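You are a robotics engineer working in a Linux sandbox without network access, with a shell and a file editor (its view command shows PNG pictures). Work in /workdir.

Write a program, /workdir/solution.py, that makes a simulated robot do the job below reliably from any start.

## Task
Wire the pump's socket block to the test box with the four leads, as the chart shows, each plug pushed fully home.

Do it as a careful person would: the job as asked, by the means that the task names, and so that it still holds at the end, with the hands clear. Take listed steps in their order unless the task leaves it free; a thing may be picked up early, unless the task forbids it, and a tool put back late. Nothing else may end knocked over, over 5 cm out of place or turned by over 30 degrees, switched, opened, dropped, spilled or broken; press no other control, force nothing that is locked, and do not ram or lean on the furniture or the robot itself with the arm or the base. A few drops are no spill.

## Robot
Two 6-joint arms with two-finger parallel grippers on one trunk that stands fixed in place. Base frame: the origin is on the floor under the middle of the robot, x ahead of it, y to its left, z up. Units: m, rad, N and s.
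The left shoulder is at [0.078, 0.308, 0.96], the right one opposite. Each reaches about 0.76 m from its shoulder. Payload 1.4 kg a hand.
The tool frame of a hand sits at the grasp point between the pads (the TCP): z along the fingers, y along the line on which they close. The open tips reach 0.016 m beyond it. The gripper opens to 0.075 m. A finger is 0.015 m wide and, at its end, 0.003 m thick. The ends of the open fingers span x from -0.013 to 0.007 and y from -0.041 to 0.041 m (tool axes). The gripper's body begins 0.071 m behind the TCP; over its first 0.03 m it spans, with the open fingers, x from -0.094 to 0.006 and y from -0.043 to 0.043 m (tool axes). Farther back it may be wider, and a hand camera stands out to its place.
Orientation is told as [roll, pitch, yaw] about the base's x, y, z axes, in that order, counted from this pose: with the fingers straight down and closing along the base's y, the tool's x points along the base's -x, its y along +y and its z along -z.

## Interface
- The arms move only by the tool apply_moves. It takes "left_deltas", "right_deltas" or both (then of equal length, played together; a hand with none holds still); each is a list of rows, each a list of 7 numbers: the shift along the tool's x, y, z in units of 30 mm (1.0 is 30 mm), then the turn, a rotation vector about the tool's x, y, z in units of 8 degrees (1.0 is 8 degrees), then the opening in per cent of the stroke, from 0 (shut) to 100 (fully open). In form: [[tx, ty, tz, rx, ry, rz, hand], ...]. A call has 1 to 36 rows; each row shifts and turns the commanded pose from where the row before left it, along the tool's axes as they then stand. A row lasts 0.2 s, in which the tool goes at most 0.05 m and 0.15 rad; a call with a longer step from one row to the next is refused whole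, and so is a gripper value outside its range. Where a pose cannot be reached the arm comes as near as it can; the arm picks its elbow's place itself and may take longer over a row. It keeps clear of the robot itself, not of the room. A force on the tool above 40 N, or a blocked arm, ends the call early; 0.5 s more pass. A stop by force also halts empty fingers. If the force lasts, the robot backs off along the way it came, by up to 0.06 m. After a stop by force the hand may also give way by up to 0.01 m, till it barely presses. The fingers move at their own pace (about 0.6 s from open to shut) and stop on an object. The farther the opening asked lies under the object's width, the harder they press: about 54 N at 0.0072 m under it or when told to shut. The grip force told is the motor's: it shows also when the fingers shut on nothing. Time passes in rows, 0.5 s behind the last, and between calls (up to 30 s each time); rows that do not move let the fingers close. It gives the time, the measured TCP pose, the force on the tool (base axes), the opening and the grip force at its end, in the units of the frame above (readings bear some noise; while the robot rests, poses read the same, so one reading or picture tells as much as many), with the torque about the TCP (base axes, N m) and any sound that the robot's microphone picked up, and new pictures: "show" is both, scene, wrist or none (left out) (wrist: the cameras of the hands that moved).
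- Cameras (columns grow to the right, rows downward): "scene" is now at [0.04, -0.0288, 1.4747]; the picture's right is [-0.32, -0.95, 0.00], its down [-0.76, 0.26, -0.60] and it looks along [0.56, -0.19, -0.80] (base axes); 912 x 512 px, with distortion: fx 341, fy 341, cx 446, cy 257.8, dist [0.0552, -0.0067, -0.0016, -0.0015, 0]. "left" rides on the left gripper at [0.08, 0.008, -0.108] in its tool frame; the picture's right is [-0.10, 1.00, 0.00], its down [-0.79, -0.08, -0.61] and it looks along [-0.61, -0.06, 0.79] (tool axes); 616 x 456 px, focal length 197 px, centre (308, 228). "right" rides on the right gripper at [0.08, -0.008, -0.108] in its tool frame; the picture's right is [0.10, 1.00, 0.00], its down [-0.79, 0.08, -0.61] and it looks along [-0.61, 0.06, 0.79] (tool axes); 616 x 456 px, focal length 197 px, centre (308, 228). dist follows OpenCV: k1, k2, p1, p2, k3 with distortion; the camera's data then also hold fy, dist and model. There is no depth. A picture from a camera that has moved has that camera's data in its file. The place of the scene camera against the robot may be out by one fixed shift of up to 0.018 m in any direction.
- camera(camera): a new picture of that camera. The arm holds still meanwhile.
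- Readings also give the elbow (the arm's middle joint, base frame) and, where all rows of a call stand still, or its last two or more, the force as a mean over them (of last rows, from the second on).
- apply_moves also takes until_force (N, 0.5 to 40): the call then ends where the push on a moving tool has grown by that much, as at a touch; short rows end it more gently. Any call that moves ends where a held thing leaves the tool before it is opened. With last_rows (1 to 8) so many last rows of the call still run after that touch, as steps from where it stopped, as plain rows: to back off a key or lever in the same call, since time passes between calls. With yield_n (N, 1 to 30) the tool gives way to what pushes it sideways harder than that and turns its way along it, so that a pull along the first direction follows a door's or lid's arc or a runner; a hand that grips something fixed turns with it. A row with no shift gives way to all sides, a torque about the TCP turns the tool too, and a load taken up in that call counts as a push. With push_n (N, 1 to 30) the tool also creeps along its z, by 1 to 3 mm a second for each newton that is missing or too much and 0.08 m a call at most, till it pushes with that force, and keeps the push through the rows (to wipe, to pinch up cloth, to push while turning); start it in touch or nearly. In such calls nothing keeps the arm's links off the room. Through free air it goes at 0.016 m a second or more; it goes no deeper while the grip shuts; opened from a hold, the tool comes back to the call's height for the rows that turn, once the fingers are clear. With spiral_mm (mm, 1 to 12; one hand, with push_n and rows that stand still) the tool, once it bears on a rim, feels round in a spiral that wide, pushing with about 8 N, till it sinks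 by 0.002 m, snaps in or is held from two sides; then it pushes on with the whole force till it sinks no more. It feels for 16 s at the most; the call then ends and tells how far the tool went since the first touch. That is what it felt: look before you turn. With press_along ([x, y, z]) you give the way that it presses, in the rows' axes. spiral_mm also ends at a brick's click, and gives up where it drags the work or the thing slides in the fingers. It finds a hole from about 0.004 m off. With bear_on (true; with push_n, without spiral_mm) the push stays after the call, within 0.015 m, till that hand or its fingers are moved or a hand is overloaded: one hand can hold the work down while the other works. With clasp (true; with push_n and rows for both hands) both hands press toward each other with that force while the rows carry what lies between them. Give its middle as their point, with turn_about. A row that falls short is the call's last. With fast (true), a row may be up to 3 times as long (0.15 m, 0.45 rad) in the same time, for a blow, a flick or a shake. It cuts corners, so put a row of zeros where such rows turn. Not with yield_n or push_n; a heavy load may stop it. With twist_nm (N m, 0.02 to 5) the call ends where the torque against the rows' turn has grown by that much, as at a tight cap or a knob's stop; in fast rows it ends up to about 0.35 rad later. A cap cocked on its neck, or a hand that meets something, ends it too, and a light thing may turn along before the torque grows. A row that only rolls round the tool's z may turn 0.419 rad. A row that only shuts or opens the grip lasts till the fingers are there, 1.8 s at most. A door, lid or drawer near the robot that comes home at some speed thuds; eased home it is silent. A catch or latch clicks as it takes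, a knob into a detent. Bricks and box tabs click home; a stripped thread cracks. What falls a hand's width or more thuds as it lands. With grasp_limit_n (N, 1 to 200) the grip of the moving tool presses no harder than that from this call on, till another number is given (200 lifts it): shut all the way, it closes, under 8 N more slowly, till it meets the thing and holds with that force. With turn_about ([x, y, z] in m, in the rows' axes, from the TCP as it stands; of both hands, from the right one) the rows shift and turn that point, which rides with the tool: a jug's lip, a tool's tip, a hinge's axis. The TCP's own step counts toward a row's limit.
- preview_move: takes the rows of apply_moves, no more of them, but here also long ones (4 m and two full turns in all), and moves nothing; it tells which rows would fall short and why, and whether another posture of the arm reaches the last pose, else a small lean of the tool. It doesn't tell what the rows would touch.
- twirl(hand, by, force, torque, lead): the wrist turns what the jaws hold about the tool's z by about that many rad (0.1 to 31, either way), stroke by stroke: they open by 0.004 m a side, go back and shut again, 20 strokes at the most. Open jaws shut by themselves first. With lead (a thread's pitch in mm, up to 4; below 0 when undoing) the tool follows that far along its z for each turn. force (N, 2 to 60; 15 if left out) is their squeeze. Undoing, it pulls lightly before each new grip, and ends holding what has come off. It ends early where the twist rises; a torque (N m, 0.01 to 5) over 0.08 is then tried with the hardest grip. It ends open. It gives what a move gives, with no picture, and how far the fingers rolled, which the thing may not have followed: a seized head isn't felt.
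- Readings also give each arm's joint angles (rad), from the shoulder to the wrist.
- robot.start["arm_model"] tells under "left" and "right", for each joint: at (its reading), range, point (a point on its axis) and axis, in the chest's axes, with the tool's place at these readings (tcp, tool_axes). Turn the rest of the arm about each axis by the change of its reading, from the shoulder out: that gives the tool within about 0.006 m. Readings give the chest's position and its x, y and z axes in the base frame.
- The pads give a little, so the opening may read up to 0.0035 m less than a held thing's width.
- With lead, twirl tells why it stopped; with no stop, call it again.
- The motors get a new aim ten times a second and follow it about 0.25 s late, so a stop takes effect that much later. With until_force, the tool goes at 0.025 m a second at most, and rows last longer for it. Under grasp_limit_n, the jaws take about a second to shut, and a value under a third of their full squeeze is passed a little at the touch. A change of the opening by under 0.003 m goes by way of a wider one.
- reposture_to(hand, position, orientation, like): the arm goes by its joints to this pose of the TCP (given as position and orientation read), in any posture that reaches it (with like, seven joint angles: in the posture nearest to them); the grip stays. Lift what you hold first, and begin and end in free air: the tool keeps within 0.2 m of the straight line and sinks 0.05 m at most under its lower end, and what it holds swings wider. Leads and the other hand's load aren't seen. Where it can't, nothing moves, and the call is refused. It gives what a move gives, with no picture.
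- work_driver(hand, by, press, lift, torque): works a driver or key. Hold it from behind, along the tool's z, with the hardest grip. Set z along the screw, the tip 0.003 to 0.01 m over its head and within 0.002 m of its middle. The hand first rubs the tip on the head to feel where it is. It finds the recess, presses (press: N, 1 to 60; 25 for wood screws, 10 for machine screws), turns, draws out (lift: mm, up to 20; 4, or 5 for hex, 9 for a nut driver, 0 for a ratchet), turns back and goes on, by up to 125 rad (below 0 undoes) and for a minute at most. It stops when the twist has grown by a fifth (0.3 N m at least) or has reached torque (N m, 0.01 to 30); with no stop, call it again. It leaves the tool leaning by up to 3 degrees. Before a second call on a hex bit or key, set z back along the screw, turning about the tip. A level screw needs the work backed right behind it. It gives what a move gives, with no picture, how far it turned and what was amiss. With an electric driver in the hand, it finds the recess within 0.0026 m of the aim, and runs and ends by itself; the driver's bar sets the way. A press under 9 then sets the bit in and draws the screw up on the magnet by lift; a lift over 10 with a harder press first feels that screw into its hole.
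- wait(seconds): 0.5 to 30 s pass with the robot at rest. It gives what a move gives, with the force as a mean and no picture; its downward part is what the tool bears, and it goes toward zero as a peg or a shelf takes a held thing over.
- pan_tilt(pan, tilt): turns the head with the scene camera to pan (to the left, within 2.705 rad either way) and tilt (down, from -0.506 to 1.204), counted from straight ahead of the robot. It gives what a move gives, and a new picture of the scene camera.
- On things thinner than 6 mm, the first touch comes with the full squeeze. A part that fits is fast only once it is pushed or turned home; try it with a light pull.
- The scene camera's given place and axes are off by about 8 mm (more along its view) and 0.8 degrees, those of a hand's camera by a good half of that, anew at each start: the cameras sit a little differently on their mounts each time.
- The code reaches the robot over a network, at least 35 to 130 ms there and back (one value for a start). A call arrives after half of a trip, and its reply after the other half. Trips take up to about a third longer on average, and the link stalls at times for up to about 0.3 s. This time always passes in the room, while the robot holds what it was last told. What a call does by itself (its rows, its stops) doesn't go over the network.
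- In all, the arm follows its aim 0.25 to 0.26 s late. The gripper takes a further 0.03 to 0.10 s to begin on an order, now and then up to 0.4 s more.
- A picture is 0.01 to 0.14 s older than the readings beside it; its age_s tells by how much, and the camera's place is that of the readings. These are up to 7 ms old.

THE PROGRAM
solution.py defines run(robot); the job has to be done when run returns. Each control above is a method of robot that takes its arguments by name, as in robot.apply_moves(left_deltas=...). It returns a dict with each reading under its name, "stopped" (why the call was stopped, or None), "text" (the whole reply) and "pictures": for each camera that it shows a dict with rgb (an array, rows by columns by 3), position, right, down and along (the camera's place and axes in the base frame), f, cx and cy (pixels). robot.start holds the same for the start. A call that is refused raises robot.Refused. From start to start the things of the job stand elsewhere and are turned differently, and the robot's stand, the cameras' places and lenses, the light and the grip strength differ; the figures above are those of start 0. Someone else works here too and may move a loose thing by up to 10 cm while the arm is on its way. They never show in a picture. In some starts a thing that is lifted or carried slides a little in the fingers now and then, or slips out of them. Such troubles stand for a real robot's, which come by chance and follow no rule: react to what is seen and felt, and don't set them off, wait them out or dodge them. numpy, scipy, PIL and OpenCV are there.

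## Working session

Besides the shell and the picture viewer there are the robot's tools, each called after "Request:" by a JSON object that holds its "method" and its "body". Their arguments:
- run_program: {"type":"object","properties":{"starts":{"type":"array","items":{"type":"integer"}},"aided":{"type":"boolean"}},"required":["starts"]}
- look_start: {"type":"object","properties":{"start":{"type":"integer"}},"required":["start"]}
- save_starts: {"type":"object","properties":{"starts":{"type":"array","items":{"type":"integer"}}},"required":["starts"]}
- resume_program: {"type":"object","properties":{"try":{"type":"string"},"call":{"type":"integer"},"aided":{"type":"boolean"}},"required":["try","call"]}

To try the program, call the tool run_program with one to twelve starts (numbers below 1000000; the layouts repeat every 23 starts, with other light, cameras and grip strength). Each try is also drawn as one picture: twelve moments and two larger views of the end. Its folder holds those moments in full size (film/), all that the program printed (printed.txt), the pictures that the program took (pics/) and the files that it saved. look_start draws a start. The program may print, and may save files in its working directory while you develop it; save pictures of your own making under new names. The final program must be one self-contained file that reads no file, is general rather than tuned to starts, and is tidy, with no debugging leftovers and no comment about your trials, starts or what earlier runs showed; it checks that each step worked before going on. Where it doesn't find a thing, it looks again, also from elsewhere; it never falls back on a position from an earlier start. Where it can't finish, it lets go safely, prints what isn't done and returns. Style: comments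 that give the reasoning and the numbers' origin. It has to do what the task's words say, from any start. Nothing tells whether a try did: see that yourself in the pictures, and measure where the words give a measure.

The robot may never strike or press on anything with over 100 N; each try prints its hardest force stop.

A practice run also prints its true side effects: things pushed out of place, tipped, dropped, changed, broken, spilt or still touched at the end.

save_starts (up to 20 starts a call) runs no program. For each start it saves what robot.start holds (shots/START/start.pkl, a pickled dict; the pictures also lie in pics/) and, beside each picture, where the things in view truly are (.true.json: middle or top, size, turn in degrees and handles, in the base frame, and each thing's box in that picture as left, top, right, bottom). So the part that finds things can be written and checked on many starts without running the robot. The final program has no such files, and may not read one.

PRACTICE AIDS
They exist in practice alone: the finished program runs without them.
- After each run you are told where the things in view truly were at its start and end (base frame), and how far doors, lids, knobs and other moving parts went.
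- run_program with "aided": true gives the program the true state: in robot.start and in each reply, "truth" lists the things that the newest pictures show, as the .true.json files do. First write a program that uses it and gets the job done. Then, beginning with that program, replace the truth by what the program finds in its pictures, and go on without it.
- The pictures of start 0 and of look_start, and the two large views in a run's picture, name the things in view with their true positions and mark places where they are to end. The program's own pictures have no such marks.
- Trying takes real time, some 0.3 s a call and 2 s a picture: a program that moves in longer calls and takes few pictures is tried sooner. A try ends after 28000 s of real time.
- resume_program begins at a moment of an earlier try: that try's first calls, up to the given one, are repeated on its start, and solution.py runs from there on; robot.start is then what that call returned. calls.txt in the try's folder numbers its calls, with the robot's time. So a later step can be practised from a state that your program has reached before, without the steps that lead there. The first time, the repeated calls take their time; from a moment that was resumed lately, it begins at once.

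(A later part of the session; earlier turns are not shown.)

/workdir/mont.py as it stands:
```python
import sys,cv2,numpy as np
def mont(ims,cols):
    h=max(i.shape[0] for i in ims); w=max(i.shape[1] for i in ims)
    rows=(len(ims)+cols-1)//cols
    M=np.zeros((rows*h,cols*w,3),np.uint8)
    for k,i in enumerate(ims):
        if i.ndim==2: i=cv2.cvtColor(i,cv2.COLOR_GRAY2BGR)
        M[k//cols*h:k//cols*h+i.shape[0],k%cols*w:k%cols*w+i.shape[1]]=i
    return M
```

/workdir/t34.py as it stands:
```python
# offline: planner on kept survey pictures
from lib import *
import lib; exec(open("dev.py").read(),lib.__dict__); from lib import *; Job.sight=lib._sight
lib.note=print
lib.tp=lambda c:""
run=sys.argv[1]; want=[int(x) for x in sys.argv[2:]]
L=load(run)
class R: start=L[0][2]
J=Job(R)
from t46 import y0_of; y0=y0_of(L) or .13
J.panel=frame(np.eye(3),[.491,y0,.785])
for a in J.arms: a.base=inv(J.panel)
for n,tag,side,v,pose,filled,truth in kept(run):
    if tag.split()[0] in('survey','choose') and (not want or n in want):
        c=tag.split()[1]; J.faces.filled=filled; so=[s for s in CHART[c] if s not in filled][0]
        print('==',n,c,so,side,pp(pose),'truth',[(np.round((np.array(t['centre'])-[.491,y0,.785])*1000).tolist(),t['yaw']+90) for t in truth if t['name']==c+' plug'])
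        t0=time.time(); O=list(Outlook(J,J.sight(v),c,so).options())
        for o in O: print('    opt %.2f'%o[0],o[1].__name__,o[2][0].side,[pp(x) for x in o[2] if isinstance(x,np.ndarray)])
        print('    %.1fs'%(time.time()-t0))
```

```bash
cd /workdir; cat src/e_job.py
```

```text
# ---------------------------------------------------------------- pushing a plug home
FACE = 0.004  # x of the pin's tip when it touches a ring; home is 13.6 mm farther in


def holds(arm):
    """Whether there is a barrel between the fingers, and no more: the pads give, so 14 mm reads as 12."""
    return 0.0095 < arm.width < 0.0138


class Insertion:
    """Brings a held plug into a socket. Places are those of the pin's tip: into, left of and above the hole's mouth."""

    def __init__(self, job, arm, socket, roll, ahead=0.0):
        self.job, self.arm, self.socket, self.roll, self.ahead = job, arm, socket, roll, ahead
        self.mouth = frame(turn([roll, 0, 0]), panel_point(SOCKETS[socket]) + [FACE, 0, 0])
        self.axes, self.tip = hand_axes(0, TILT, roll), carry(HELD, [PLUG_TIP + ahead, 0, 0])

    def at(self, *place):
        """The hand's pose that puts the pin's tip at a place."""
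        return frame(self.axes, carry(self.mouth, place) - self.axes @ self.tip)

    def where(self):
        return carry(inv(self.mouth) @ self.arm.pose, self.tip)

    def held(self, slip):
        """The plug's pose in tool axes when it has slipped forward, up, and nose down."""
        return HELD @ frame(turn([0, slip[2], 0]), [self.ahead + slip[0], 0, slip[1]])

    def check_hold(self, colour):
        """Looks how the plug sits in the fingers. Returns the doubt about its pin's height; None if it is too askew."""
        sight = self.job.sight(self.job.align(self.arm))
        slip, agreement = sight.fit(colour, lambda x: self.arm.pose @ self.held(x), np.array([0.001, 0.002, 0.1]))
        note("   in hand", slip * [1000, 1000, 57.3], "%.2f" % agreement, "ahead %.1f" % (self.ahead * 1000), "true", in_hand(self.arm, colour))
        trust = np.clip((agreement - 0.5) / 0.35, 0, 1)
        if abs(trust * slip[2]) > rad(15):
            return None
        # The hand makes up for a drooping pin by leaning more, as far as its camera clears the bench.
        self.axes = hand_axes(0, TILT + np.clip(trust * slip[2] - rad(3), 0, rad(7)), self.roll)
        self.tip = carry(self.held(trust * slip * [0, 1, 1]), [PLUG_TIP, 0, 0])
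        return min((1 - trust) * abs(slip[1] - PLUG_TIP * slip[2]), 0.003)

    def touch(self, face, aside, height):
        """Sets the pin on the ring, creeping on till 2 N no longer move it. Returns how deep the face is felt."""
        self.arm.settle(self.at(face - 0.006, aside, height), [0.004, 0.0012, 0.0025])
        note("      before", self.where() * 1000)
        self.arm.move(self.at(face + 0.002, aside, height), pace=0.003)
        for _ in range(8):
            face = self.where()[0]
            self.arm.move(self.at(face + 0.001, aside, height), push=[2, 0, 0], at=self.tip)
            note("      creep", self.where() * 1000)
            if self.where()[0] < face + 0.001 or not holds(self.arm):
                break
        self.job.align(self.arm)
        return self.where()[0]

    def slide(self, face, aside, span):
        """Slides the pin down the ring under a light push, till it drops in, catches, or has passed the hole."""
        push = self.mouth[:3, :3] @ [2, 0, -1.2]  # the downward part makes up for its friction on the ring
        for _ in range(8):
            before = self.where()[2]
            self.arm.move(self.at(face, aside, before - 0.004), pace=0.001, push=push, at=self.tip)
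            note("      slide", self.where() * 1000)
            depth, _, height = self.where()
            caught = before < span - 0.002 and height > before - 0.0005
            if depth > face + 0.002 or caught or height < -span:
                break

    def press(self):
        """Pushes till the plug is heard to snap in, which takes 14 to 20 N, then on for its last 2 mm."""
        arm, snaps = self.arm, self.arm.heard.count("snap")

        def snapped():
            return arm.heard.count("snap") > snaps

        def push(force):
            goal = frame(self.axes, arm.pose[:3, 3] + [0.001, 0, 0])
            return holds(arm) and arm.move(goal, push=[force, 0, 0], at=self.tip)

        for force in (17, 20, 22, 24, 24):
            if not snapped():
                push(force)
        # The robot may take the last push for a blocked arm and cut it short; then it is made again.
        # It doesn't count if the hand itself bears on the box.
        if snapped() and (push(20) or push(22) or "hand on" not in arm.reply["text"]):
            self.job.home[self.socket] = self.job.pops()
        arm.move(frame(self.axes, arm.pose[:3, 3]))  # eases off, so that the hand won't lurch as it opens
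        self.job.align(arm)
        return snapped()

    def insert(self, colour):
        """Finds the hole by feel and pushes the plug in. Tells whether it is in far enough to stay there.

        The pin's place in the hand is least sure up and down. So it is set on the ring above the
        hole, and slid down. Sideways the hole takes it from 2.5 mm off; later attempts search wider.
        """
        arm, face = self.arm, 0.0
        arm.move(self.at(-0.035, 0, 0.01))
        for aside, span in ((0, 0.0045), (0, 0.008), (0.0025, 0.007), (-0.0025, 0.007)):
            # The plug may have slid or tipped in the fingers, so each attempt begins with a look at it.
            ready = holds(arm) and arm.move(self.at(face - 0.022, 0, 0.005))
            doubt = self.check_hold(colour) if ready else None
            if doubt is None:
                return False
            face = self.touch(face, aside, span + doubt)
            note("   touch", self.where() * 1000, "true", in_hand(arm, colour))
            if holds(arm):
                self.slide(face, aside, span + doubt)
            if holds(arm):  # 8 N take a pin that is in the hole some 6 mm in, and do no harm on the face
                arm.move(self.at(*self.where()), push=[8, 0, 0], at=self.tip)
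                self.job.align(arm)
            note("   8 N", self.where() * 1000, "true", in_hand(arm, colour))
            if holds(arm) and self.where()[0] > face + 0.002 and norm(self.where()[1:]) < 0.011:
                if self.press() or self.where()[0] > face + 0.006:
                    note("   pressed", (self.where() - [face, 0, 0]) * 1000, self.socket in self.job.home)
                    return True
                note("   pressed", (self.where() - [face, 0, 0]) * 1000, "NOT IN")
        return False


# ---------------------------------------------------------------- the job
# Poses of the left hand, mirrored for the right: x, y from the middle, z (m), heading, tilt, roll (deg).
# The views of the panel span the postures in which the arm is to work.
PANEL_VIEWS = [(-0.14, 0.10, 0.10, 0, 25, 0), (-0.11, 0.02, 0.05, 10, 20, -25), (-0.07, 0.01, 0.03, 0, 45, -20),
               (-0.07, 0.13, 0.03, 0, 45, 0), (-0.08, 0.20, 0.05, -5, 40, 20), (-0.05, 0.22, 0.17, -10, 20, 0),
               (-0.12, 0.27, 0.10, -25, 25, 0), (-0.05, 0.30, 0.05, -30, 44, 0)]
BENCH_VIEWS = [(-0.02, 0.38, 0.20, 0, 18, 0), (-0.10, 0.25, 0.14, 0, 8, 0), (-0.11, 0.04, 0.12, 0, 8, -10),
               (-0.10, 0.48, 0.16, 0, 8, 0), (0.02, 0.52, 0.18, 10, 22, 0), (0.06, 0.40, 0.13, -35, 20, 0)]
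MOUNT_VIEW = (-0.15, 0.14, 0.04, 0, 8, 0)  # shows the fingertips against the bare bench
SOCKET_VIEW = (-0.07, 0.12, 0.07, 0, 15, 0)  # shows the plugs that are in from above
HOVER = 0.06  # from this high the hand's camera has a good look at what the fingers are to take
CABLE_GRIP = 0.0012  # shut no farther, the pads hold the thin cable without squeezing it out below
CARGO = np.c_[carry(HELD, [[0, 0, 0], [0.015, 0, 0], [0.03, 0, 0]]), [PLUG_RADIUS] * 3]  # balls round a held plug


def station(arm, x, y, z, heading, tilt, roll):
    """One of the poses above, for either arm."""
    return frame(hand_axes(arm.sign * rad(heading), rad(tilt), arm.sign * rad(roll)), [x, MIDDLE + arm.sign * y, z])


def raised(hand, height):
    """The hand lifted within the plane between its fingers, so that they pass what lies there."""
    return shifted(hand, *(height * unit(UP - hand[2, 1] * hand[:3, 1])))


def setback(roll):
    """Rolled far over, the hand's body comes down in front of the test box; so it holds the plug farther back."""
    return 0.004 if abs(roll) > rad(40) else 0.0


class Job:
    """The whole job. One arm works at a time, while the other is parked."""

    def __init__(self, robot):
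        self.robot, self.faces = robot, Faces()
        self.arms = [Arm(robot, "left"), Arm(robot, "right")]
        self.arms[0].other, self.arms[1].other = self.arms[::-1]
        self.panel = self.active = None  # the panel's pose in the base frame, and the arm at work
        self.home = {}  # the sockets whose plug is known to be home, with the count of pops heard by then
        self.tried = []  # what has been attempted, and where
        self.hints = {}  # where each lead was last met with, to look there first

    # ---- getting about
    def solids(self):
        """Boxes round the fixed things, the trunk, and the plugs that are in with their drooping cables."""
        x, y = inv(self.panel)[:2, 3]
        boxes = [*FIXTURES, [-1, x + 0.17, y - 0.36, y + 0.36, 0.2]]
        for y in (seat(socket)[1, 3] for socket in self.faces.filled):
            boxes += [[-0.046, 0.0, y - 0.008, y + 0.008, 0.008], [-0.09, 0.0, y - 0.012, y + 0.012, -0.005]]
        return np.array(boxes)

    def obstacles(self):
        """What a free move stays clear of: also the leads on the bench."""
        return np.array([*self.solids(), [BENCH_EDGE, 0.5, -1, 1, BENCH + 0.015]])

    def park(self, arm):
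        """Takes a hand up beside the trunk, out of the other one's way."""
        arm.trim = np.eye(4)
        rest = arm.base @ frame(hand_axes(0, rad(15)), [0.30, arm.sign * 0.5, 1.0])
        return any(arm.travel(rest, self.obstacles()) for _ in range(2))

    def go(self, arm, goal, opening=STROKE):
        """Takes an empty hand to a pose, with the other one out of its way."""
        if self.active not in (None, arm) and not self.park(self.active):
            note("PARK FAILED")
            return False
        self.active, arm.opening, arm.trim = arm, opening, np.eye(4)
        return arm.travel(goal, self.obstacles())

    def sight(self, view):
        return Sight(view, [seat(socket) for socket in self.faces.filled])

    def align(self, arm):
        """Takes a picture near the panel, and trims the arm's poses to agree with it."""
        view = arm.look()
        pose, model, _ = self.faces.locate(view, view.pose, 0.004, 0.01)
        note("      align", len(model), gap(view.pose, pose) * K6)
        if len(model) >= 5:
            arm.trim, view.pose = pose @ inv(view.pose) @ arm.trim, pose
        return view

    # ---- finding the panel and the arms' errors
    def find_panel(self):
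        """Finds the panel with the head's camera, which looks about if the first picture doesn't show it."""
        for pan in (None, 0.0, -0.3, 0.3):
            reply = self.robot.start if pan is None else self.robot.pan_tilt(pan=pan, tilt=0.9)
            panel, match = self.faces.search(View(reply["pictures"]["scene"]))
            note("match %.2f" % match)
            if match >= 0.5:  # the print is blurred from so far off, and correlates by 0.6 to 0.9
                self.panel = panel
                for arm in self.arms:
                    arm.base = inv(panel)
                return True
        return False

    def calibrate(self, arm):
        """Shows the panel to a hand's camera from many postures, and fits the arm's errors to that."""
        base, mount = inv(self.panel), arm.mount
        arm.base = base
        for _ in range(2):
            for place in PANEL_VIEWS:
                # The head's camera may misjudge the distance by 4 cm, so the near views wait for a far one.
                if (arm.sightings or place[0] < -0.1) and self.go(arm, station(arm, *place)):
                    view = arm.look()
                    for nearer in (0.0, 0.025, -0.025, 0.05, -0.05):
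                        _, model, seen = self.faces.locate(view, shifted(view.pose, x=nearer), 0.03, 0.06)
                        if len(model) >= 9:  # a false match, one socket off, gets 8 rings at most
                            arm.sightings.append((arm.angles, view, model, seen))
                            arm.calibrate(base, mount)
                            break
            if len(arm.sightings) >= 6 and self.go(arm, station(arm, *MOUNT_VIEW)):
                arm.calibrate(base, arm.find_mount(arm.look(), mount))
                note(arm.side, "n %d" % len(arm.sightings), arm.fitted * 1000, gap(mount, arm.mount) * K6)
                self.panel = frame(turn([0, 0, -heading_of(arm.base)]), [*inv(arm.base)[:2, 3], SOCKET_Z])
                return True
        return False

    # ---- choosing
    def line_up(self, sights):
        """The leads in the order of work, each with its sockets. sights show the bench's left (1) and right (-1).

        A lead goes first into the socket on its own side. It waits if a later one lies on it, as
        that one would be hooked and towed along.
        """
        order = []
        for colour, sockets in CHART.items():
            clearest = {side: max([0] + [fit[0] for fit in sight.plugs(colour)]) for side, sight in sights.items()}
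            side = max(clearest, key=clearest.get, default=1)
            note("side", colour, side)
            self.hints[colour] = [0.1, MIDDLE + side * 0.38]
            order.append((colour, sockets[::side]))
        covered = {colour for colour, later in combinations(CHART, 2)
                   if any(sight.covering(colour, later) for sight in sights.values())}
        note("covered", covered)
        return sorted(order, key=lambda lead: lead[0] in covered)

    def roll_for(self, arm, socket):
        """The least roll about the plug with which an arm reaches a socket with its elbow bent enough to push.

        Beside a plug that is in, there is room for 35 degrees.
        """
        beside = any(0 < arm.sign * (SOCKETS[socket] - SOCKETS[other]) < 90 for other in self.faces.filled)
        for roll in -arm.sign * rad([0, 10, 20, 30, 35] + ([] if beside else [45, 55, 65])):
            if arm.posture(seat(socket, roll) @ inv(HELD), 0.95) is not None:
                return roll
        return None

    def regret(self, kind, pose):
        """What has been attempted at a place costs more each time, so that other ways get their turn."""
        places = [place for attempt, place in self.tried if attempt == kind]
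        return sum(1.5 for place in places
                   if norm(place[:2, 3] - pose[:2, 3]) < 0.015 and abs(place[:3, 0] @ pose[:3, 0]) > 0.85)

    def choose(self, colour, socket):
        """Looks for a lead from one place after another, till there is something promising to do."""
        hint = self.hints[colour]
        views = [(arm, station(arm, *place)) for place in BENCH_VIEWS for arm in self.arms]
        # The other arm's views come last, as changing arms takes time.
        views.sort(key=lambda item: norm(item[1][:2, 3] - hint) + 0.3 * (item[0].sign * (hint[1] - MIDDLE) < 0))
        options = []
        for count, (arm, pose) in enumerate(views):
            if self.go(arm, pose):
                note("view", arm.side, pp(pose))
                options += Outlook(self, self.sight(arm.look()), colour, socket).options()
                note("   truth", tp(colour))
            if any(option[0] < 1.0 + 0.7 * count for option in options):  # each look lowers the demands
                break
        return cheapest(options)

    # ---- handling
    def pinch(self, arm, hand, opening):
        """Sets the fingertips down on the bench and shuts them. Sideways they would wedge there, so they aim first."""
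        if not arm.settle(shifted(hand, z=0.016), [0.003, 0.002, 0.004]):
            return False
        st(arm, "   near", shifted(hand, z=0.016))
        arm.move(at_height(arm.pose, hand[2, 3] - 0.004), pace=0.004)  # 4 mm past it make sure of the touch
        st(arm, "   down", hand)
        if arm.pose[2, 3] > hand[2, 3] + 0.005:  # something is in the way
            return False
        if arm.force[2] > 9:  # where the arm is stiff, the tips press so hard that they would jam as they shut
            arm.send([shifted(arm.command, z=0.003)] * 2, arm.load)
            st(arm, "   eased", hand)
        return arm.grip(opening)

    def let_go(self, arm, opening):
        arm.grip(opening)
        arm.cargo = np.zeros((0, 4))
        arm.move(raised(arm.pose, 0.045))

    def drag(self, arm, colour, piece, hand, goal):
        """Pinches a piece of a lead and drags it to a better place."""
        self.tried.append(("pinch", piece))
        self.hints[colour], opening = piece[:2, 3], opening_for(piece, hand)
        if not self.go(arm, shifted(hand, z=HOVER), opening):
            return
        # The camera now looks along the lead, so it tells the side even of a piece that is off the bench.
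        aside = self.sight(arm.look()).beside(colour, piece)
        note("   aside", aside)
        if aside is None:
            return
        hand = shifted(hand, *aside * piece[:3, 1])
        if clearances(hand, hand_balls(opening), self.solids()).min() < 0.003:
            return
        if self.pinch(arm, hand, CABLE_GRIP) and (arm.width < 0.005 if is_cable(piece) else holds(arm)):
            st(arm, "   pinched")
            for pose in between(shifted(arm.pose, z=lift_for(piece)), [shifted(goal, z=lift_for(piece))], 0.04):
                # The arm gives 15 mm under some 6 N: then the cable is caught, and more could pull a plug out.
                if not arm.move(at_height(arm.pose, pose[2, 3]), pose) or norm(gap(arm.pose, pose)[:3]) > 0.015:
                    note("   SNAG")
                    break
            arm.move(at_height(arm.pose, goal[2, 3] + 0.004))
            self.hints[colour] = arm.pose[:2, 3] + [0.08, 0]
        st(arm, "   dragged")
        self.let_go(arm, CABLE_OPENING if is_cable(piece) else PLUG_OPENING)

    def fit_plug(self, arm, colour, socket, plug, hand, afar):
        """Takes a plug and pushes it home, or else puts it back. afar is the sight that showed it."""
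        self.tried.append(("take", plug))
        self.hints[colour], roll = plug[:2, 3], self.roll_for(arm, socket)
        if not self.pick(arm, colour, plug, hand, afar, setback(roll)):
            return
        place, stage = arm.pose, frame(hand_axes(0, TILT, roll), [STAGE, seat(socket)[1, 3], 0.05])
        brought = arm.move(shifted(place, z=0.05)) and self.bring(arm, stage)
        if brought and Insertion(self, arm, socket, roll, arm.ahead).insert(colour):
            self.faces.filled[socket] = colour
            self.let_go(arm, PLUG_OPENING)
            if socket not in self.home:  # held at an angle it may jam halfway; a fresh grip lines up with it
                self.press_again(socket, 0.006)
        elif holds(arm):
            self.put_back(arm, place)
        else:  # it has slipped out, and is looked for below the hand
            note("   LOST")
            self.hints[colour] = arm.pose[:2, 3]
            self.let_go(arm, PLUG_OPENING)

    def pick(self, arm, colour, plug, hand, afar, back):
        """Takes a plug from the bench, by back nearer to its tail than usual, and tells whether it is held."""
        if not self.go(arm, shifted(hand, z=HOVER), PLUG_OPENING):
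            return False
        # The plug may have been moved meanwhile, and from here the arm's own errors cancel.
        sight = self.sight(arm.look())
        agreement, found = sight.refit(colour, plug)
        if agreement < 0.55:  # if it is propped up, it is nearer along the first line of sight
            fits = [sight.refit(colour, afar.refit(colour, plug, pitch)[1], pitch) for pitch in rad([20, 28, 36])]
            agreement, found = max(fits, key=lambda fit: fit[0])
        note("   hover", pp(found), "%.2f" % agreement, "truth", tp(colour))
        if agreement < 0.55:
            self.tried.append(("look", plug))
            return False
        _, _, hand = cheapest(grasps(sight, found, [arm], self.solids()), (None, None, None))
        if hand is None:
            return False
        arm.opening = opening_for(found, hand)
        if not (self.pinch(arm, shifted(hand, *-back * found[:3, 0]), 0.0) and holds(arm)):
            st(arm, "   MISSED")
            self.let_go(arm, PLUG_OPENING)
            return False
        st(arm, "   shut")
        arm.cargo = CARGO
        arm.ahead = np.clip(carry(inv(arm.pose @ HELD), found[:3, 3])[0], -0.008, 0.008)
        return True

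    def bring(self, arm, goal):
        """Carries a plug to goal round the corner of the boxes, so that its cable doesn't fall over them."""
        ways, outer = [goal], max(arm.pose, goal, key=lambda pose: abs(pose[1, 3] - MIDDLE))
        if outer[0, 3] > -0.06 and abs(outer[1, 3] - MIDDLE) > 0.25:
            ways.insert(0, frame(hand_axes(0, TILT), [STAGE, np.clip(outer[1, 3], MIDDLE - 0.3, MIDDLE + 0.3), 0.05]))
        return all(holds(arm) and arm.travel(way, self.obstacles(), 0.025) for way in ways) and holds(arm)

    def put_back(self, arm, place):
        """Lays a plug down where it was taken or, if there is no way back, in front of where it is."""
        note("   PUT BACK")
        if arm.pose[0, 3] > STAGE + 0.01 and abs(arm.pose[1, 3] - MIDDLE) < 0.245:  # first straight off the face
            arm.move(shifted(arm.pose, x=-0.03), frame(arm.pose[:3, :3], [STAGE, arm.pose[1, 3], 0.05]))
        arm.trim = np.eye(4)
        if not self.bring(arm, shifted(place, z=0.05)):
            place = frame(hand_axes(heading_of(arm.pose), TILT), [*arm.pose[:2, 3], place[2, 3]])
        if holds(arm) and arm.move(shifted(place, z=0.02)):
            arm.move(shifted(place, z=0.002), pace=0.004)
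        self.let_go(arm, PLUG_OPENING)

    # ---- checking
    def pops(self):
        """How often a plug has been heard to come out of its catch. After that, no plug is sure to be home."""
        return sum(arm.heard.count("pop") for arm in self.arms)

    def is_home(self, socket):
        return self.home.get(socket) == self.pops()

    def standing_out(self, sight, socket):
        """How well a plug shows in a socket, and how far from home; that is good to some 5 mm."""
        out, agreement = sight.fit(self.faces.filled[socket], lambda x: seat(socket, out=x[0]), np.array([0.005]))
        note("   seated", socket, out * 1000, "%.2f" % agreement, "truth", tp(self.faces.filled[socket]))
        return agreement, out[0]

    def press_again(self, socket, out):
        """Takes a plug that stands so far out afresh, and presses it. If it looks home and doesn't give, it is home."""
        note("== again", socket, out)
        nearer_first = sorted(self.arms, key=lambda arm: -arm.sign * (seat(socket)[1, 3] - MIDDLE))
        arm = next((arm for arm in nearer_first if self.roll_for(arm, socket) is not None), None)
        if arm is None:
            return
        roll = self.roll_for(arm, socket)
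        hand = seat(socket, roll, max(out - 0.002, 0) + setback(roll)) @ inv(HELD)
        if not self.go(arm, raised(hand, 0.045), PLUG_OPENING):
            return
        self.align(arm)
        aimed = arm.settle(raised(hand, 0.02), [0.002, 0.0015, 0.004])
        if aimed and arm.move(hand, pace=0.004) and arm.grip(0.0):
            before, held = arm.pose[0, 3], holds(arm)
            Insertion(self, arm, socket, roll).press()
            st(arm, "   again %.1f" % (1000 * (arm.pose[0, 3] - before)))
            if held and out < 0.006 and arm.pose[0, 3] < before + 0.002:
                self.home[socket] = self.pops()
        self.let_go(arm, PLUG_OPENING)

    def inspect(self):
        """Looks at the plugs from both sides. One that is gone is forgotten; one that may not be home is pressed."""
        sights = [self.sight(self.align(arm)) for arm in self.arms[::-1] if self.go(arm, station(arm, *SOCKET_VIEW))]
        for socket in list(self.faces.filled) if sights else []:
            fits = [self.standing_out(sight, socket) for sight in sights]
            outs = [out for agreement, out in fits if agreement > 0.5]
            if not outs and not self.is_home(socket):
                del self.faces.filled[socket]
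            elif outs and (min(outs) > 0.007 or not self.is_home(socket)):
                self.home.pop(socket, None)
                self.press_again(socket, np.mean(outs))

    def undone(self):
        return [(colour, socket) for colour in CHART for socket in CHART[colour] if not self.is_home(socket)]

    # ---- the order of work
    def wire(self, colour, socket):
        """Works on a lead till a plug of it is in that socket, or nothing more comes to mind."""
        for _ in range(10):
            if socket in self.faces.filled:
                return True
            note("==", colour, socket)
            option = self.choose(colour, socket)
            if option is None:
                break
            _, action, arguments = option
            note("  do", action.__name__, "%.2f" % option[0], arguments[0].side, [pp(x) for x in arguments if isinstance(x, np.ndarray)])
            action(*arguments)
        return socket in self.faces.filled

    def work(self):
        if not self.find_panel():
            print("The socket panel was not found.")
            return
        for arm in self.arms:
            self.park(arm)
        sights = {}
        for arm in self.arms[::-1]:
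            if not self.calibrate(arm):
                print(f"The {arm.side} hand's camera did not get a good enough look at the panel.")
                return
            if any(self.go(arm, station(arm, *place)) for place in BENCH_VIEWS):
                sights[arm.sign] = self.sight(arm.look())
        order = self.line_up(sights)
        for _ in range(3):  # what is left over gets new rounds, when the other leads are out of its way
            for colour, (first, second) in order:
                if self.wire(colour, first):
                    self.wire(colour, second)
            self.inspect()
            if not self.undone():
                break

    def withdraw(self):
        """Lays down whatever is still held, and takes the hands clear, the one at work first."""
        if self.panel is None:
            return
        for arm in sorted(self.arms, key=lambda arm: arm is not self.active):
            if len(arm.cargo):
                self.put_back(arm, grasp_of(lying(STAGE, arm.pose[1, 3], 0)))
            elif arm.width < CABLE_OPENING / 2 or holds(arm):
                self.let_go(arm, PLUG_OPENING)
            self.park(arm)


def run(robot):
    job = Job(robot)
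    try:
        job.work()
    except robot.Refused as refusal:
        print("The robot refused a move:", refusal)
    finally:
        job.withdraw()
    for colour, socket in job.undone():
        print(f"Not done: the {colour} lead is not known to be home in {socket}.")
    if not job.undone():
        print("All four leads are wired as the chart shows, and their plugs are home.")
```

```bash
cd /workdir; cat src/c_leads.py; cat src/b_room.py; cat dev.py; cat main.py main_drop.py; cat build.sh final.sh
```

```text
# ---------------------------------------------------------------- seeing the leads
# Each colour in the plane of (red - green, blue - green), after dividing by the bench's own colour:
# its direction and tolerance (deg), and its strength in a pixel that is half lead and half bench.
TINTS = {"red": (2, 16, 0.75), "yellow": (-36, 22, 0.55), "blue": (96, 35, 0.45), "green": (-144, 40, 0.24)}
# A plug as close-ups show it, along its own x from the barrel's middle: barrel, sleeve, cable (from, to, radius).
PLUG_PARTS = np.array([[-18, 18, 7], [-28, -18, 3.75], [-36, -28, 2.4]]) * MM
PLUG_RADIUS, PLUG_TIP, SLEEVE, CABLE_RADIUS = 0.007, 0.034, 0.028, 0.0024
ABOUT = np.diag([-1.0, -1.0, 1.0, 1.0])  # turns a lying thing end for end
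RING = np.array([[0, np.cos(a), np.sin(a)] for a in np.arange(12) * np.pi / 6])
PLUG_RINGS = np.array([np.r_[RING * radius + [back, 0, 0], RING * radius + [front, 0, 0]]
                       for back, front, radius in PLUG_PARTS])
CELL, MAP_REACH = 0.0015, 0.42  # maps of the bench: three cells to a cable's width, and so far to either side


def lying(x, y, heading, radius=PLUG_RADIUS):
    """The pose of a plug or a piece of cable that lies on the bench."""
    return frame(turn([0, 0, heading]), [x, y, BENCH + radius])


def propped(x, y, heading, pitch):
    """The pose of a plug whose cable holds its tail up, so that it rests on its barrel's front edge or on its pin."""
    edges = ((PLUG_RADIUS, 0.018), (0.002, PLUG_TIP))
    height = max(radius * np.cos(pitch) + ahead * np.sin(pitch) for radius, ahead in edges)
    return frame(turn([0, 0, heading]) @ turn([0, pitch, 0]), [x, y, BENCH + height])


def plug_cover(view, pose, pixels, blur):
    """How far a plug at that pose covers each pixel."""
    return np.max([cover(part, pixels, blur) for part in view.pixels(carry(pose, PLUG_RINGS))], axis=0)


def plug_stencils():
    """For every 15 degrees of heading, a kernel that favours a barrel with a cable behind and nothing around."""
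    rows, columns = (np.indices((71, 71)) - 35) * CELL / MM
    for heading in rad(np.arange(0, 360, 15)):
        x = rows * np.cos(heading) + columns * np.sin(heading)
        y = np.abs(columns * np.cos(heading) - rows * np.sin(heading))
        zones = [(1.0, (np.abs(x) < 17) & (y > 3) & (y < 6.5)), (0.3, (x > -40) & (x < -22) & (y < 2.5)),
                 (-0.4, (np.abs(x) < 20) & (y > 12) & (y < 16)), (-0.5, (x > 30) & (x < 44) & (y < 6))]
        yield heading, sum(weight * zone / zone.sum() for weight, zone in zones).astype(np.float32)


STENCILS = list(plug_stencils())


class Sight:
    """What a picture shows of the leads: for each colour an image from 0 to 1, and the same as a map of the bench."""

    def __init__(self, view, seated):
        self.view = view
        # The bench fills most of any picture, so its colour tells the light and the camera's cast.
        rgb = cv2.GaussianBlur(view.rgb.astype(np.float32), (0, 0), 0.6)
        red, green, blue = rgb.transpose(2, 0, 1)
        bench = np.median(rgb[(green > 1.25 * red) & (green > 1.1 * blue) & (green > 45)], axis=0).astype(np.float32)
        red, green, blue = (rgb / bench).transpose(2, 0, 1)
        chroma = (red - green + 1j * (blue - green)) / ((red + green + blue) / 3 + 0.15)
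        self.images = {}
        for colour, (direction, tolerance, half) in TINTS.items():
            astray = np.angle(chroma * np.exp(-1j * rad(direction))) / rad(tolerance)
            strength = np.clip(0.5 + (np.abs(chroma) / half - 1) / 1.3, 0, 1)
            self.images[colour] = (strength * np.clip(1.5 * (1 - astray ** 2), 0, 1)).astype(np.float32)
        # The dark faces mirror the bench in the green lead's tint, but are far dimmer.
        self.images["green"] *= np.clip((green - 0.35) / 0.2, 0, 1)
        self.bench = np.clip(2 - np.abs(chroma) / 0.14, 0, 1) * np.clip((green - 0.3) / 0.2, 0, 1)

        eye = view.pose[:3, 3]
        self.corner = np.array([BENCH_EDGE, eye[1] - MAP_REACH])
        rows, columns = np.indices((round(0.58 / CELL), round(2 * MAP_REACH / CELL)))
        grid = np.dstack([self.corner + CELL * np.dstack([rows, columns]), np.full(rows.shape, BENCH + 0.005)])
        at = view.pixels(grid).astype(np.float32)
        # Left blank: what is hidden, and what is so far off that a barrel is under 5 pixels wide.
        self.known = np.uint8((norm(grid - eye, axis=2) < 0.62) & (np.abs(at - view.centre) < view.centre).all(2))
        tall = [np.array(list(product(box[:2], box[2:4], (BENCH, box[4]))))
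                for box in FIXTURES if box[4] > BENCH + 0.012]
        for corners in tall + [carry(plug, 1.2 * PLUG_RINGS.reshape(-1, 3)) for plug in seated]:
            self.blank(self.known, self.ground(corners))
        self.maps = {colour: cv2.remap(image, at[..., 0], at[..., 1], cv2.INTER_LINEAR) * self.known
                     for colour, image in self.images.items()}

    def ground(self, points):
        """The places on the maps that these points cover."""
        eye = self.view.pose[:3, 3]
        return eye + (points - eye) * (eye[2] - BENCH - 0.005) / np.maximum(eye[2] - points[:, 2:], 0.003)

    def blank(self, chart, points):
        """Clears a map within the outline round some points."""
        cells = (points[:, :2] - self.corner)[:, ::-1] / CELL
        cv2.fillConvexPoly(chart, cv2.convexHull(cells.round().astype(np.int32)), 0)

    def at(self, chart, points):
        """A map's values at a two-dimensional array of points."""
        cells = ((points[..., :2] - self.corner) / CELL).astype(np.float32)
        return cv2.remap(chart, cells[..., 1], cells[..., 0], cv2.INTER_LINEAR)

    def fit(self, colour, placed, spread):
        """Fits a plug's outline to the picture. placed(x) is its pose, spread that of x round zero.

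        Returns x and how well outline and colour agree, from 0 to 1. What is neither this colour
        nor the bench may hide the plug, and counts for little.
        """
        x, image = np.zeros(len(spread)), self.images[colour]
        for blur, margin in ((1.2, 7), (0.5, 3)):
            near = np.zeros(image.shape, np.uint8)
            for part in self.view.pixels(carry(placed(x), PLUG_RINGS)):
                cv2.fillConvexPoly(near, cv2.convexHull(part.round().astype(np.int32)), 1)
            rows, columns = np.nonzero(cv2.dilate(near, np.ones((2 * margin + 1,) * 2)))
            if not 60 < len(rows) < 20000:
                return x, 0.0
            pixels, seen = np.c_[columns, rows].astype(float), image[rows, columns]
            weight = np.clip(seen + self.bench[rows, columns], 0.3, 1)

            def misfit(x):
                return np.r_[weight * (plug_cover(self.view, placed(x * spread), pixels, blur) - seen), 0.5 * x]

            x = least_squares(misfit, x / spread + 1e-3, max_nfev=7, xtol=2e-3).x * spread
        model = plug_cover(self.view, placed(x), pixels, blur)
        return x, weight @ np.minimum(model, seen) / (weight @ np.maximum(model, seen))

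    def refit(self, colour, plug, pitch=0.0):
        """The agreement and the pose of a plug that appears about where this one does, if it has that pitch."""
        eye = self.view.pose[:3, 3]
        share = (propped(0, 0, 0, pitch)[2, 3] - eye[2]) / (plug[2, 3] - eye[2])
        first = np.r_[(eye + share * (plug[:3, 3] - eye))[:2], heading_of(plug)]
        step, agreement = self.fit(colour, lambda x: propped(*(first + x), pitch), np.array([0.005, 0.005, 0.25]))
        return agreement, propped(*(first + step), pitch)

    def plugs(self, colour):
        """The plugs of a colour that lie on the bench, as (agreement, pose), the clearest first."""
        scores = np.array([cv2.filter2D(self.maps[colour], -1, stencil) for _, stencil in STENCILS])
        best, found = scores.max(0), []
        for _ in range(4):
            row, column = np.unravel_index(np.argmax(best), best.shape)
            if best[row, column] < 0.45:
                break
            heading = STENCILS[scores[:, row, column].argmax()][0]
            agreement, pose = self.refit(colour, lying(*(self.corner + CELL * np.array([row, column])), heading))
            found.append((agreement, pose))
            self.blank(best, carry(pose, [[x, y, 0] for x in (-0.05, 0.03) for y in (-0.009, 0.009)]))
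            cv2.circle(best, (int(column), int(row)), 5, 0, -1)
        found.sort(key=lambda item: -item[0])

        def same(plug, other):
            return (np.abs(carry(inv(other), plug[:3, 3])[:2]) < [PLUG_TIP, 0.009]).all()

        return [fit for i, fit in enumerate(found) if not any(same(fit[1], other) for _, other in found[:i])]

    def trace(self, colour, plug):
        """Poses every 10 mm along the cable from a plug's sleeve on, each with its x toward that plug."""
        point, heading, line = carry(plug, [-SLEEVE, 0, 0]), heading_of(plug) + np.pi, []
        turns = rad(np.arange(-45, 46, 3))
        for _ in range(38):
            rays = point + np.linspace(0.004, 0.022, 7)[:, None, None] * along(heading + turns)
            strength = self.at(self.maps[colour], rays).mean(0) * (1 - 0.25 * turns ** 2)
            if strength.max() < 0.18:
                break
            weights = np.maximum(strength - 0.85 * strength.max(), 0)
            heading += turns @ weights / weights.sum()
            point = point + 0.01 * along(heading)
            line.append(lying(*point[:2], heading + np.pi, CABLE_RADIUS))
        return line

    def beside(self, colour, piece):
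        """How far to its left a piece of a lead really is, within 25 mm, or None. The nearest strand counts."""
        across = np.linspace(-0.025, 0.025, 51)
        strip = carry(piece, np.dstack([*np.meshgrid(np.linspace(-0.005, 0.005, 5), across), np.zeros((51, 5))]))
        profile = self.view.sample(self.images[colour], strip).mean(1)
        strands, count = label(profile > 0.3)
        middles = [np.average(across, weights=profile * (strands == i + 1)) for i in range(count)]
        return min(middles, key=abs, default=None)

    def passing(self, colour):
        """Where on the maps a cable passes, also where it is hidden: it shows 7 to 15 mm off on opposite sides."""
        rows, columns = np.indices((21, 21)) - 10
        rays = []
        for x, y, _ in along(rad(np.arange(0, 360, 15))):
            ahead, aside = rows * x + columns * y, columns * x - rows * y
            ray = (ahead > 4.5) & (np.hypot(rows, columns) < 10) & (np.abs(aside) < 0.8)
            rays.append(cv2.filter2D(self.maps[colour], -1, np.float32(ray / ray.sum())) > 0.4)
        return (np.array(rays) & (np.roll(rays, 11, 0) | np.roll(rays, 12, 0))).any(0)

    def covering(self, colour, other):
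        """Whether another lead lies on this one. Where they cross it then hides 4.8 x 4.8 mm, or most of that."""
        crossings = self.passing(colour) & self.passing(other)
        return (self.maps[other] - self.maps[colour])[crossings].sum() * (CELL / MM) ** 2 > 15

    def crowding(self, hand, near, far, plug, ignored=None):
        """From 0 to 1, how much lies in the way of fingers that shut from far to near, but for the plug itself."""
        x, y = np.meshgrid(np.linspace(-0.008, 0.008, 5), [*np.linspace(near, far, 4), far + 0.003, far + 0.006])
        ground = lying(*carry(hand, HEEL)[:2], heading_of(hand), 0.003)
        images, worst = [image for colour, image in self.images.items() if colour != ignored], 0.0
        for side in (1, -1):
            points = carry(ground, np.dstack([x, side * y, 0 * x]))
            leads = np.max([self.view.sample(image, points) for image in images], axis=0)
            if plug is not None:
                own = plug_cover(self.view, plug, self.view.pixels(points).reshape(-1, 2), 1.0)
                leads = leads * (own.reshape(x.shape) < 0.15)
            worst = max(worst, (leads.T * [1, 1, 1, 1, 0.7, 0.3]).max(1).mean())
        return worst


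# ---------------------------------------------------------------- what stands on the bench
BENCH = BENCH_Z - SOCKET_Z  # the bench top in the panel frame
BENCH_EDGE = -0.228  # x of its front edge
# Boxes round the fixed things in the panel frame, measured on pictures: x from, to, y from, to, top.
FIXTURES = np.array([[0.000, 0.048, -0.165, 0.030, 0.040],    # socket block
                     [0.000, 0.073, -0.440, -0.190, 0.080],   # test box
                     [0.010, 0.060, -0.456, -0.440, -0.022],  # its bracket
                     [0.040, 0.110, -0.190, 0.000, -0.020],   # wires behind the block
                     [0.103, 0.265, -0.250, 0.047, -0.032],   # the pump's board
                     [0.135, 0.235, -0.215, 0.040, 0.085],    # its motor
                     [0.135, 0.235, -0.190, 0.020, 0.160],    # its heads
                     [0.070, 0.500, -0.410, -0.390, -0.034],  # mains cable
                     [0.300, 0.500, -0.330, 0.110, 0.400],    # chart
                     [0.265, 0.500, 0.345, 0.520, 0.040],     # bin
                     [0.400, 0.500, -1.000, 1.000, 0.060]])   # back board


@lru_cache
def hand_balls(width):
    """Balls (x, y, z, radius in tool axes) along the edges of fingers and body, on the camera and on the wrist."""
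    balls = [(0.08, 0.0, -0.108, 0.032)] + [(-0.044, 0.0, z, 0.045) for z in (-0.14, -0.18, -0.22)]
    # From the body, as the robot's data give it, to the fingertips: z, the x of the front edge, and half the width.
    levels, fronts = [-0.101, -0.071, -0.044, -0.024, -0.004, 0.016], [-0.094, -0.094, -0.065, -0.044, -0.023, -0.002]
    halves = np.maximum(width / 2 + np.array([0.0, 0.02, 0.018, 0.011, 0.007, 0.003]), [0.043, 0.043, 0, 0, 0, 0])
    for z in [*np.arange(-0.101, 0.01, 0.01), 0.016]:
        xs = np.linspace(np.interp(z, levels, fronts), 0.007, 7)
        ys = np.linspace(-1, 1, 7) * np.interp(z, levels, halves)
        balls += [(x, y, z, 0.0) for x, y in product(xs, ys) if x in xs[[0, -1]] or y in ys[[0, -1]]]
    return np.array(balls)


def clearances(pose, balls, boxes):
    """How far the balls of a hand stay from each box; below zero inside it."""
    x, y, z = carry(pose, balls[:, :3]).T[:, :, None]
    near, far, right, left, top = boxes.T
    out = np.array([np.maximum(near - x, x - far), np.maximum(right - y, y - left), z - top])
    return (norm(np.maximum(out, 0), axis=0) + np.minimum(out.max(0), 0) - balls[:, 3:]).min(0)


import pickle as _pk
np.set_printoptions(precision=1,suppress=True,linewidth=200)
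D=np.radians; K6=np.r_[[1000]*3,[57.3]*3]
class Spy:
    def __init__(s,robot):
        s._r=robot; s.start=robot.start; s.Refused=robot.Refused; s.n=0; s.truth=[]
        s.f=open('log.pkl','wb'); _pk.dump(('start',{},robot.start),s.f); globals()['SPY']=s
    def __getattr__(s,name):
        def call(**kw):
            if name=='apply_moves': kw=fumble(kw)
            r=getattr(s._r,name)(**kw); s.n+=1
            if r.get('truth'): s.truth=r['truth']
            extra=[l for l in r['text'].split('\n') if name=='apply_moves' and (not any(l.startswith(p) for p in('time','left','right','chest','head','stops so')) or 'reach' in l)]
            if extra: note('      !',[l[:150] for l in extra])
            _pk.dump((name,kw,{k:v for k,v in r.items() if k!='pictures'}),s.f); s.f.flush(); return r
        return call
DROPS={}; _rng=np.random.default_rng(); _calls={}
def fumble(kw):
    """Practice only: opens the grip in the middle of a carry, to try the recovery. DROPS: {n-th take: n-th call with the plug}"""
    key=next(iter(kw)); rows=kw[key]; f=_sys._getframe(2); names=[]
    while f: names.append(f.f_code.co_name); f=f.f_back
    if 'JOB' in globals() and JOB.active and len(JOB.active.cargo) and holds(JOB.active) and 'fit_plug' in names and not {'press','put_back','pick','let_go'}&set(names):
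        n=sum(t[0]=='take' for t in JOB.tried); _calls[n]=_calls.get(n,0)+1
        if n in DROPS and _calls[n]>=DROPS[n] and len(rows)<=32:
            del DROPS[n]; k=int(_rng.integers(0,len(rows))); note('  EMULATED DROP row',k,'of',len(rows),names[:6],pp(JOB.active.pose))
            kw={key:rows[:k]+[[0]*6+[35]]*2+[[0]*7]+rows[k:]}
    return kw
def note(*a):
    with open('notes.txt','a') as f: print(SPY.n,*a,file=f)
def st(A,tag,goal=None):
    note(tag,'pos',A.pose[:3,3]*1000,'cmd-pos',gap(A.reading,A.command)*K6,'' if goal is None else f'goal-pos {gap(A.pose,goal)*K6}','F',np.array(A.reply[A.side+'_wrist_force']),'w',A.width)
def true_plugs(colour,y0):
    return [(np.array(t['centre'])-[.491,y0,.785]-.008*along(D(t['yaw']+90)),D(t['yaw']+90),t['tilt']) for t in SPY.truth if t['name']==colour+' plug']
def pp(pose): return '(%.0f,%.0f,%.0f h%.0f)'%(*(pose[:3,3]*1000),np.degrees(heading_of(pose)))
def _true(colour):
    if 'y0' not in SPY.__dict__: SPY.y0=np.mean([inv(a.base)[1,3] for a in JOB.arms])
    return true_plugs(colour,SPY.y0)
def tp(colour): return ' '.join('(%.0f,%.0f,%.0f h%.0f t%d)'%(*(c*1000),np.degrees((h+np.pi)%(2*np.pi)-np.pi),t) for c,h,t in _true(colour))
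def in_hand(arm,colour):
    T=_true(colour)
    if not T: return ''
    p=(arm.pose@HELD)[:3,3]; c,h,t=min(T,key=lambda x:norm(x[0]-p))
    return '(%.1f,%.1f,%.1f t%d) rel (%.1f,%.1f,%.1f)'%(*(c*1000),t,*((c-p)*1000))
import sys as _sys, time as _time
def keep(view,tag,arm):
    with open('shots.pkl','ab') as f: _pk.dump((SPY.n,tag,arm.side,view.__dict__,arm.pose,dict(JOB.faces.filled),SPY.truth),f)
    return view
_sight=Job.sight
def _keep_sight(self,view):
    f=_sys._getframe(1); keep(view,f.f_code.co_name+' '+str(f.f_locals.get('colour','')),self.active); return _sight(self,view)
Job.sight=_keep_sight
_init=Job.__init__
def _job_init(self,robot): _init(self,robot); globals()['JOB']=self
Job.__init__=_job_init
_run=run
_move=Arm.move
def _log_move(self,*g,**k):
    r=_move(self,*g,**k)
    if k.get('push',(0,))[0]>9: st(self,'   f %d'%k['push'][0])
    return r
Arm.move=_log_move
_bring=Job.bring
def _log_bring(self,arm,goal):
    r=_bring(self,arm,goal); st(arm,'   carried %s'%r); return r
Job.bring=_log_bring
def run(robot):
    _run(Spy(robot)); note('END',SPY.n,' | '.join(tp(c) for c in CHART))
DROPS.update({int(n):int(_rng.integers(1,9)) for n in _rng.choice(np.arange(1,9),2,replace=False)})
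def run(robot):
    _run(Spy(robot)); note('END',SPY.n,' | '.join(tp(c) for c in CHART))
#!/bin/bash
cd /workdir; cat src/[a-y]_*.py dev.py $1 > solution.py; python3 -c "import solution"
#!/bin/bash
# builds the self-contained program without the dev lines
cd /workdir; cat src/[a-y]_*.py | grep -vE '^\s*(note|st)\(' > ${1:-solution.py}; python3 -c "import ast;ast.parse(open('${1:-solution.py}').read())"
```

```bash
cd /workdir; cat t46.py | head -20; cat lib.py; python3 t34.py 025_start133 510 516 646 652 2>&1 | cut -c1-250
```

```text
from lib import *
import re
def tplug(t,y0):
    h=rad(t['yaw']+90); e=rad(t['tilt']-90); d=np.array([np.cos(e)*np.cos(h),np.cos(e)*np.sin(h),np.sin(e)])
    if d[0]<0: d=-d
    return np.array(t['centre'])-[.491,y0,.785],d
def y0_of(L):
    T=[r['truth'] for n,kw,r in L if r.get('truth')]
    for tr in T[::-1]:
        ys=[t['centre'][1] for t in tr if t['name']=='green plug' and abs(t['centre'][0]-.483)<.003 and abs(t['centre'][2]-.785)<.003]
        if len(ys)==2: return round(max(ys)*200)/200
def vec(l): return np.array([float(v) for v in l.split('[')[1].split(']')[0].split()])
if __name__=='__main__':
  for d in sorted(glob.glob(f'runs/{sys.argv[1]}_*')):
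    run=d[5:]; L=load(run); y0=y0_of(L); N=open(d+'/notes.txt').read().split('\n'); cur=None; tries=[]
    for l in N:
        m=re.match(r'(\d+) == (\w+) (.*)',l)
        if m: colour,socket=m[2],m[3]
        if ' do fit' in l: side=l.split()[4]
        if 'in hand' in l: cur=dict(c=colour,s=socket,side=side,n=int(l.split()[0]),slip=vec(l),ag=l.split(']')[1].split()[0],path=[],ok=False); tries.append(cur)
import os; os.environ["OMP_NUM_THREADS"]="1"; os.environ["OPENBLAS_NUM_THREADS"]="1"
import glob,pickle,json,time,os,sys
for _f in sorted(glob.glob('/workdir/src/[a-y]_*.py')): exec(compile(open(_f).read(),_f,'exec'))
from mont import mont
np.set_printoptions(precision=2,suppress=True,linewidth=170)
def load(run):
    f=open((glob.glob(f'/workdir/runs/{run}/log.pkl')+glob.glob(f'/workdir/runs/{run}*/log.pkl'))[0],'rb'); L=[]
    while True:
        try: L.append(pickle.load(f))
        except EOFError: return L
def up(rgb): return rgb[::-1,::-1,::-1].copy()
def crop(im,x,y,w,h,k): return cv2.resize(im[y:y+h,x:x+w],None,fx=k,fy=k,interpolation=cv2.INTER_CUBIC)
def caption(im,t): cv2.putText(im,str(t),(5,22),0,.7,(0,0,255),2); return im
def shots(run):
    out=[]
    for side,tag,vd,pose,w,truth,ib in pickle.load(open(glob.glob(f'/workdir/runs/{run}*/shots.pkl')[0],'rb')):
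        v=View.__new__(View); v.__dict__=vd; out.append((side,tag,v,pose,w,truth,ib))
    return out
def boxes_on(im,v,B=None):
    for b in (FIXTURES if B is None else B):
        c=np.array([[x,y,z] for x in b[:2] for y in b[2:4] for z in (BENCH,b[4])])
        for i in range(8):
            for j in (1,2,4):
                if not i&j:
                    p=np.linspace(c[i],c[i|j],20); p=p[((p-v.pose[:3,3])@v.pose[:3,2])>.03]
                    if len(p)>1: cv2.polylines(im,[(v.pixels(p)*16).astype(np.int32)],False,(255,0,255),1,cv2.LINE_AA,4)
    return im
def kept(run):
    f=open((glob.glob(f'/workdir/runs/{run}/shots.pkl')+glob.glob(f'/workdir/runs/{run}*/shots.pkl'))[0],'rb'); out=[]
    while True:
        try: n,tag,side,vd,pose,filled,truth=pickle.load(f)
        except EOFError: return out
        v=View.__new__(View); v.__dict__=vd; out.append((n,tag,side,v,pose,filled,truth))
def grid(ims,cols,name='v/a.png'):
    h,w=ims[0].shape[:2]; ims=ims+[np.zeros_like(ims[0])]*(-len(ims)%cols)
    cv2.imwrite(name,np.vstack([np.hstack(ims[i:i+cols]) for i in range(0,len(ims),cols)]))
== 510 red U right (-101,-451,142 h0) truth []
   seen red (54,-508,-38 h-75) 0.83 3 doubt 0.0
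   seen red (-51,-192,-38 h35) 0.38 34 doubt 7.2
   seen red (-130,-327,-38 h-98) 0.35 16 doubt 8.0
   orders [3.] [inf] []
    2.5s
== 516 red U right (-110,-243,117 h0) truth []
   seen red (53,-509,-38 h-75) 0.87 0 doubt 1.5
   seen red (-128,-309,-38 h84) 0.36 19 doubt 7.7
   seen red (-43,-431,-38 h-5) 0.31 29 doubt 9.1
   orders [3.] [inf] []
    2.4s
== 646 red U right (-100,-455,138 h0) truth []
   seen red (53,-508,-38 h-75) 0.83 3 doubt 0.0
   seen red (-131,-324,-38 h-97) 0.35 16 doubt 8.0
   seen red (-119,-258,-38 h-122) 0.34 9 doubt 8.2
   orders [3.] [inf] []
    2.0s
== 652 red U right (-112,-241,119 h0) truth []
   seen red (52,-508,-38 h-75) 0.86 0 doubt 1.5
   seen red (-127,-302,-38 h83) 0.39 20 doubt 7.1
   seen red (-45,-430,-38 h-5) 0.31 29 doubt 9.1
   orders [3.] [inf] []
    2.2s
```

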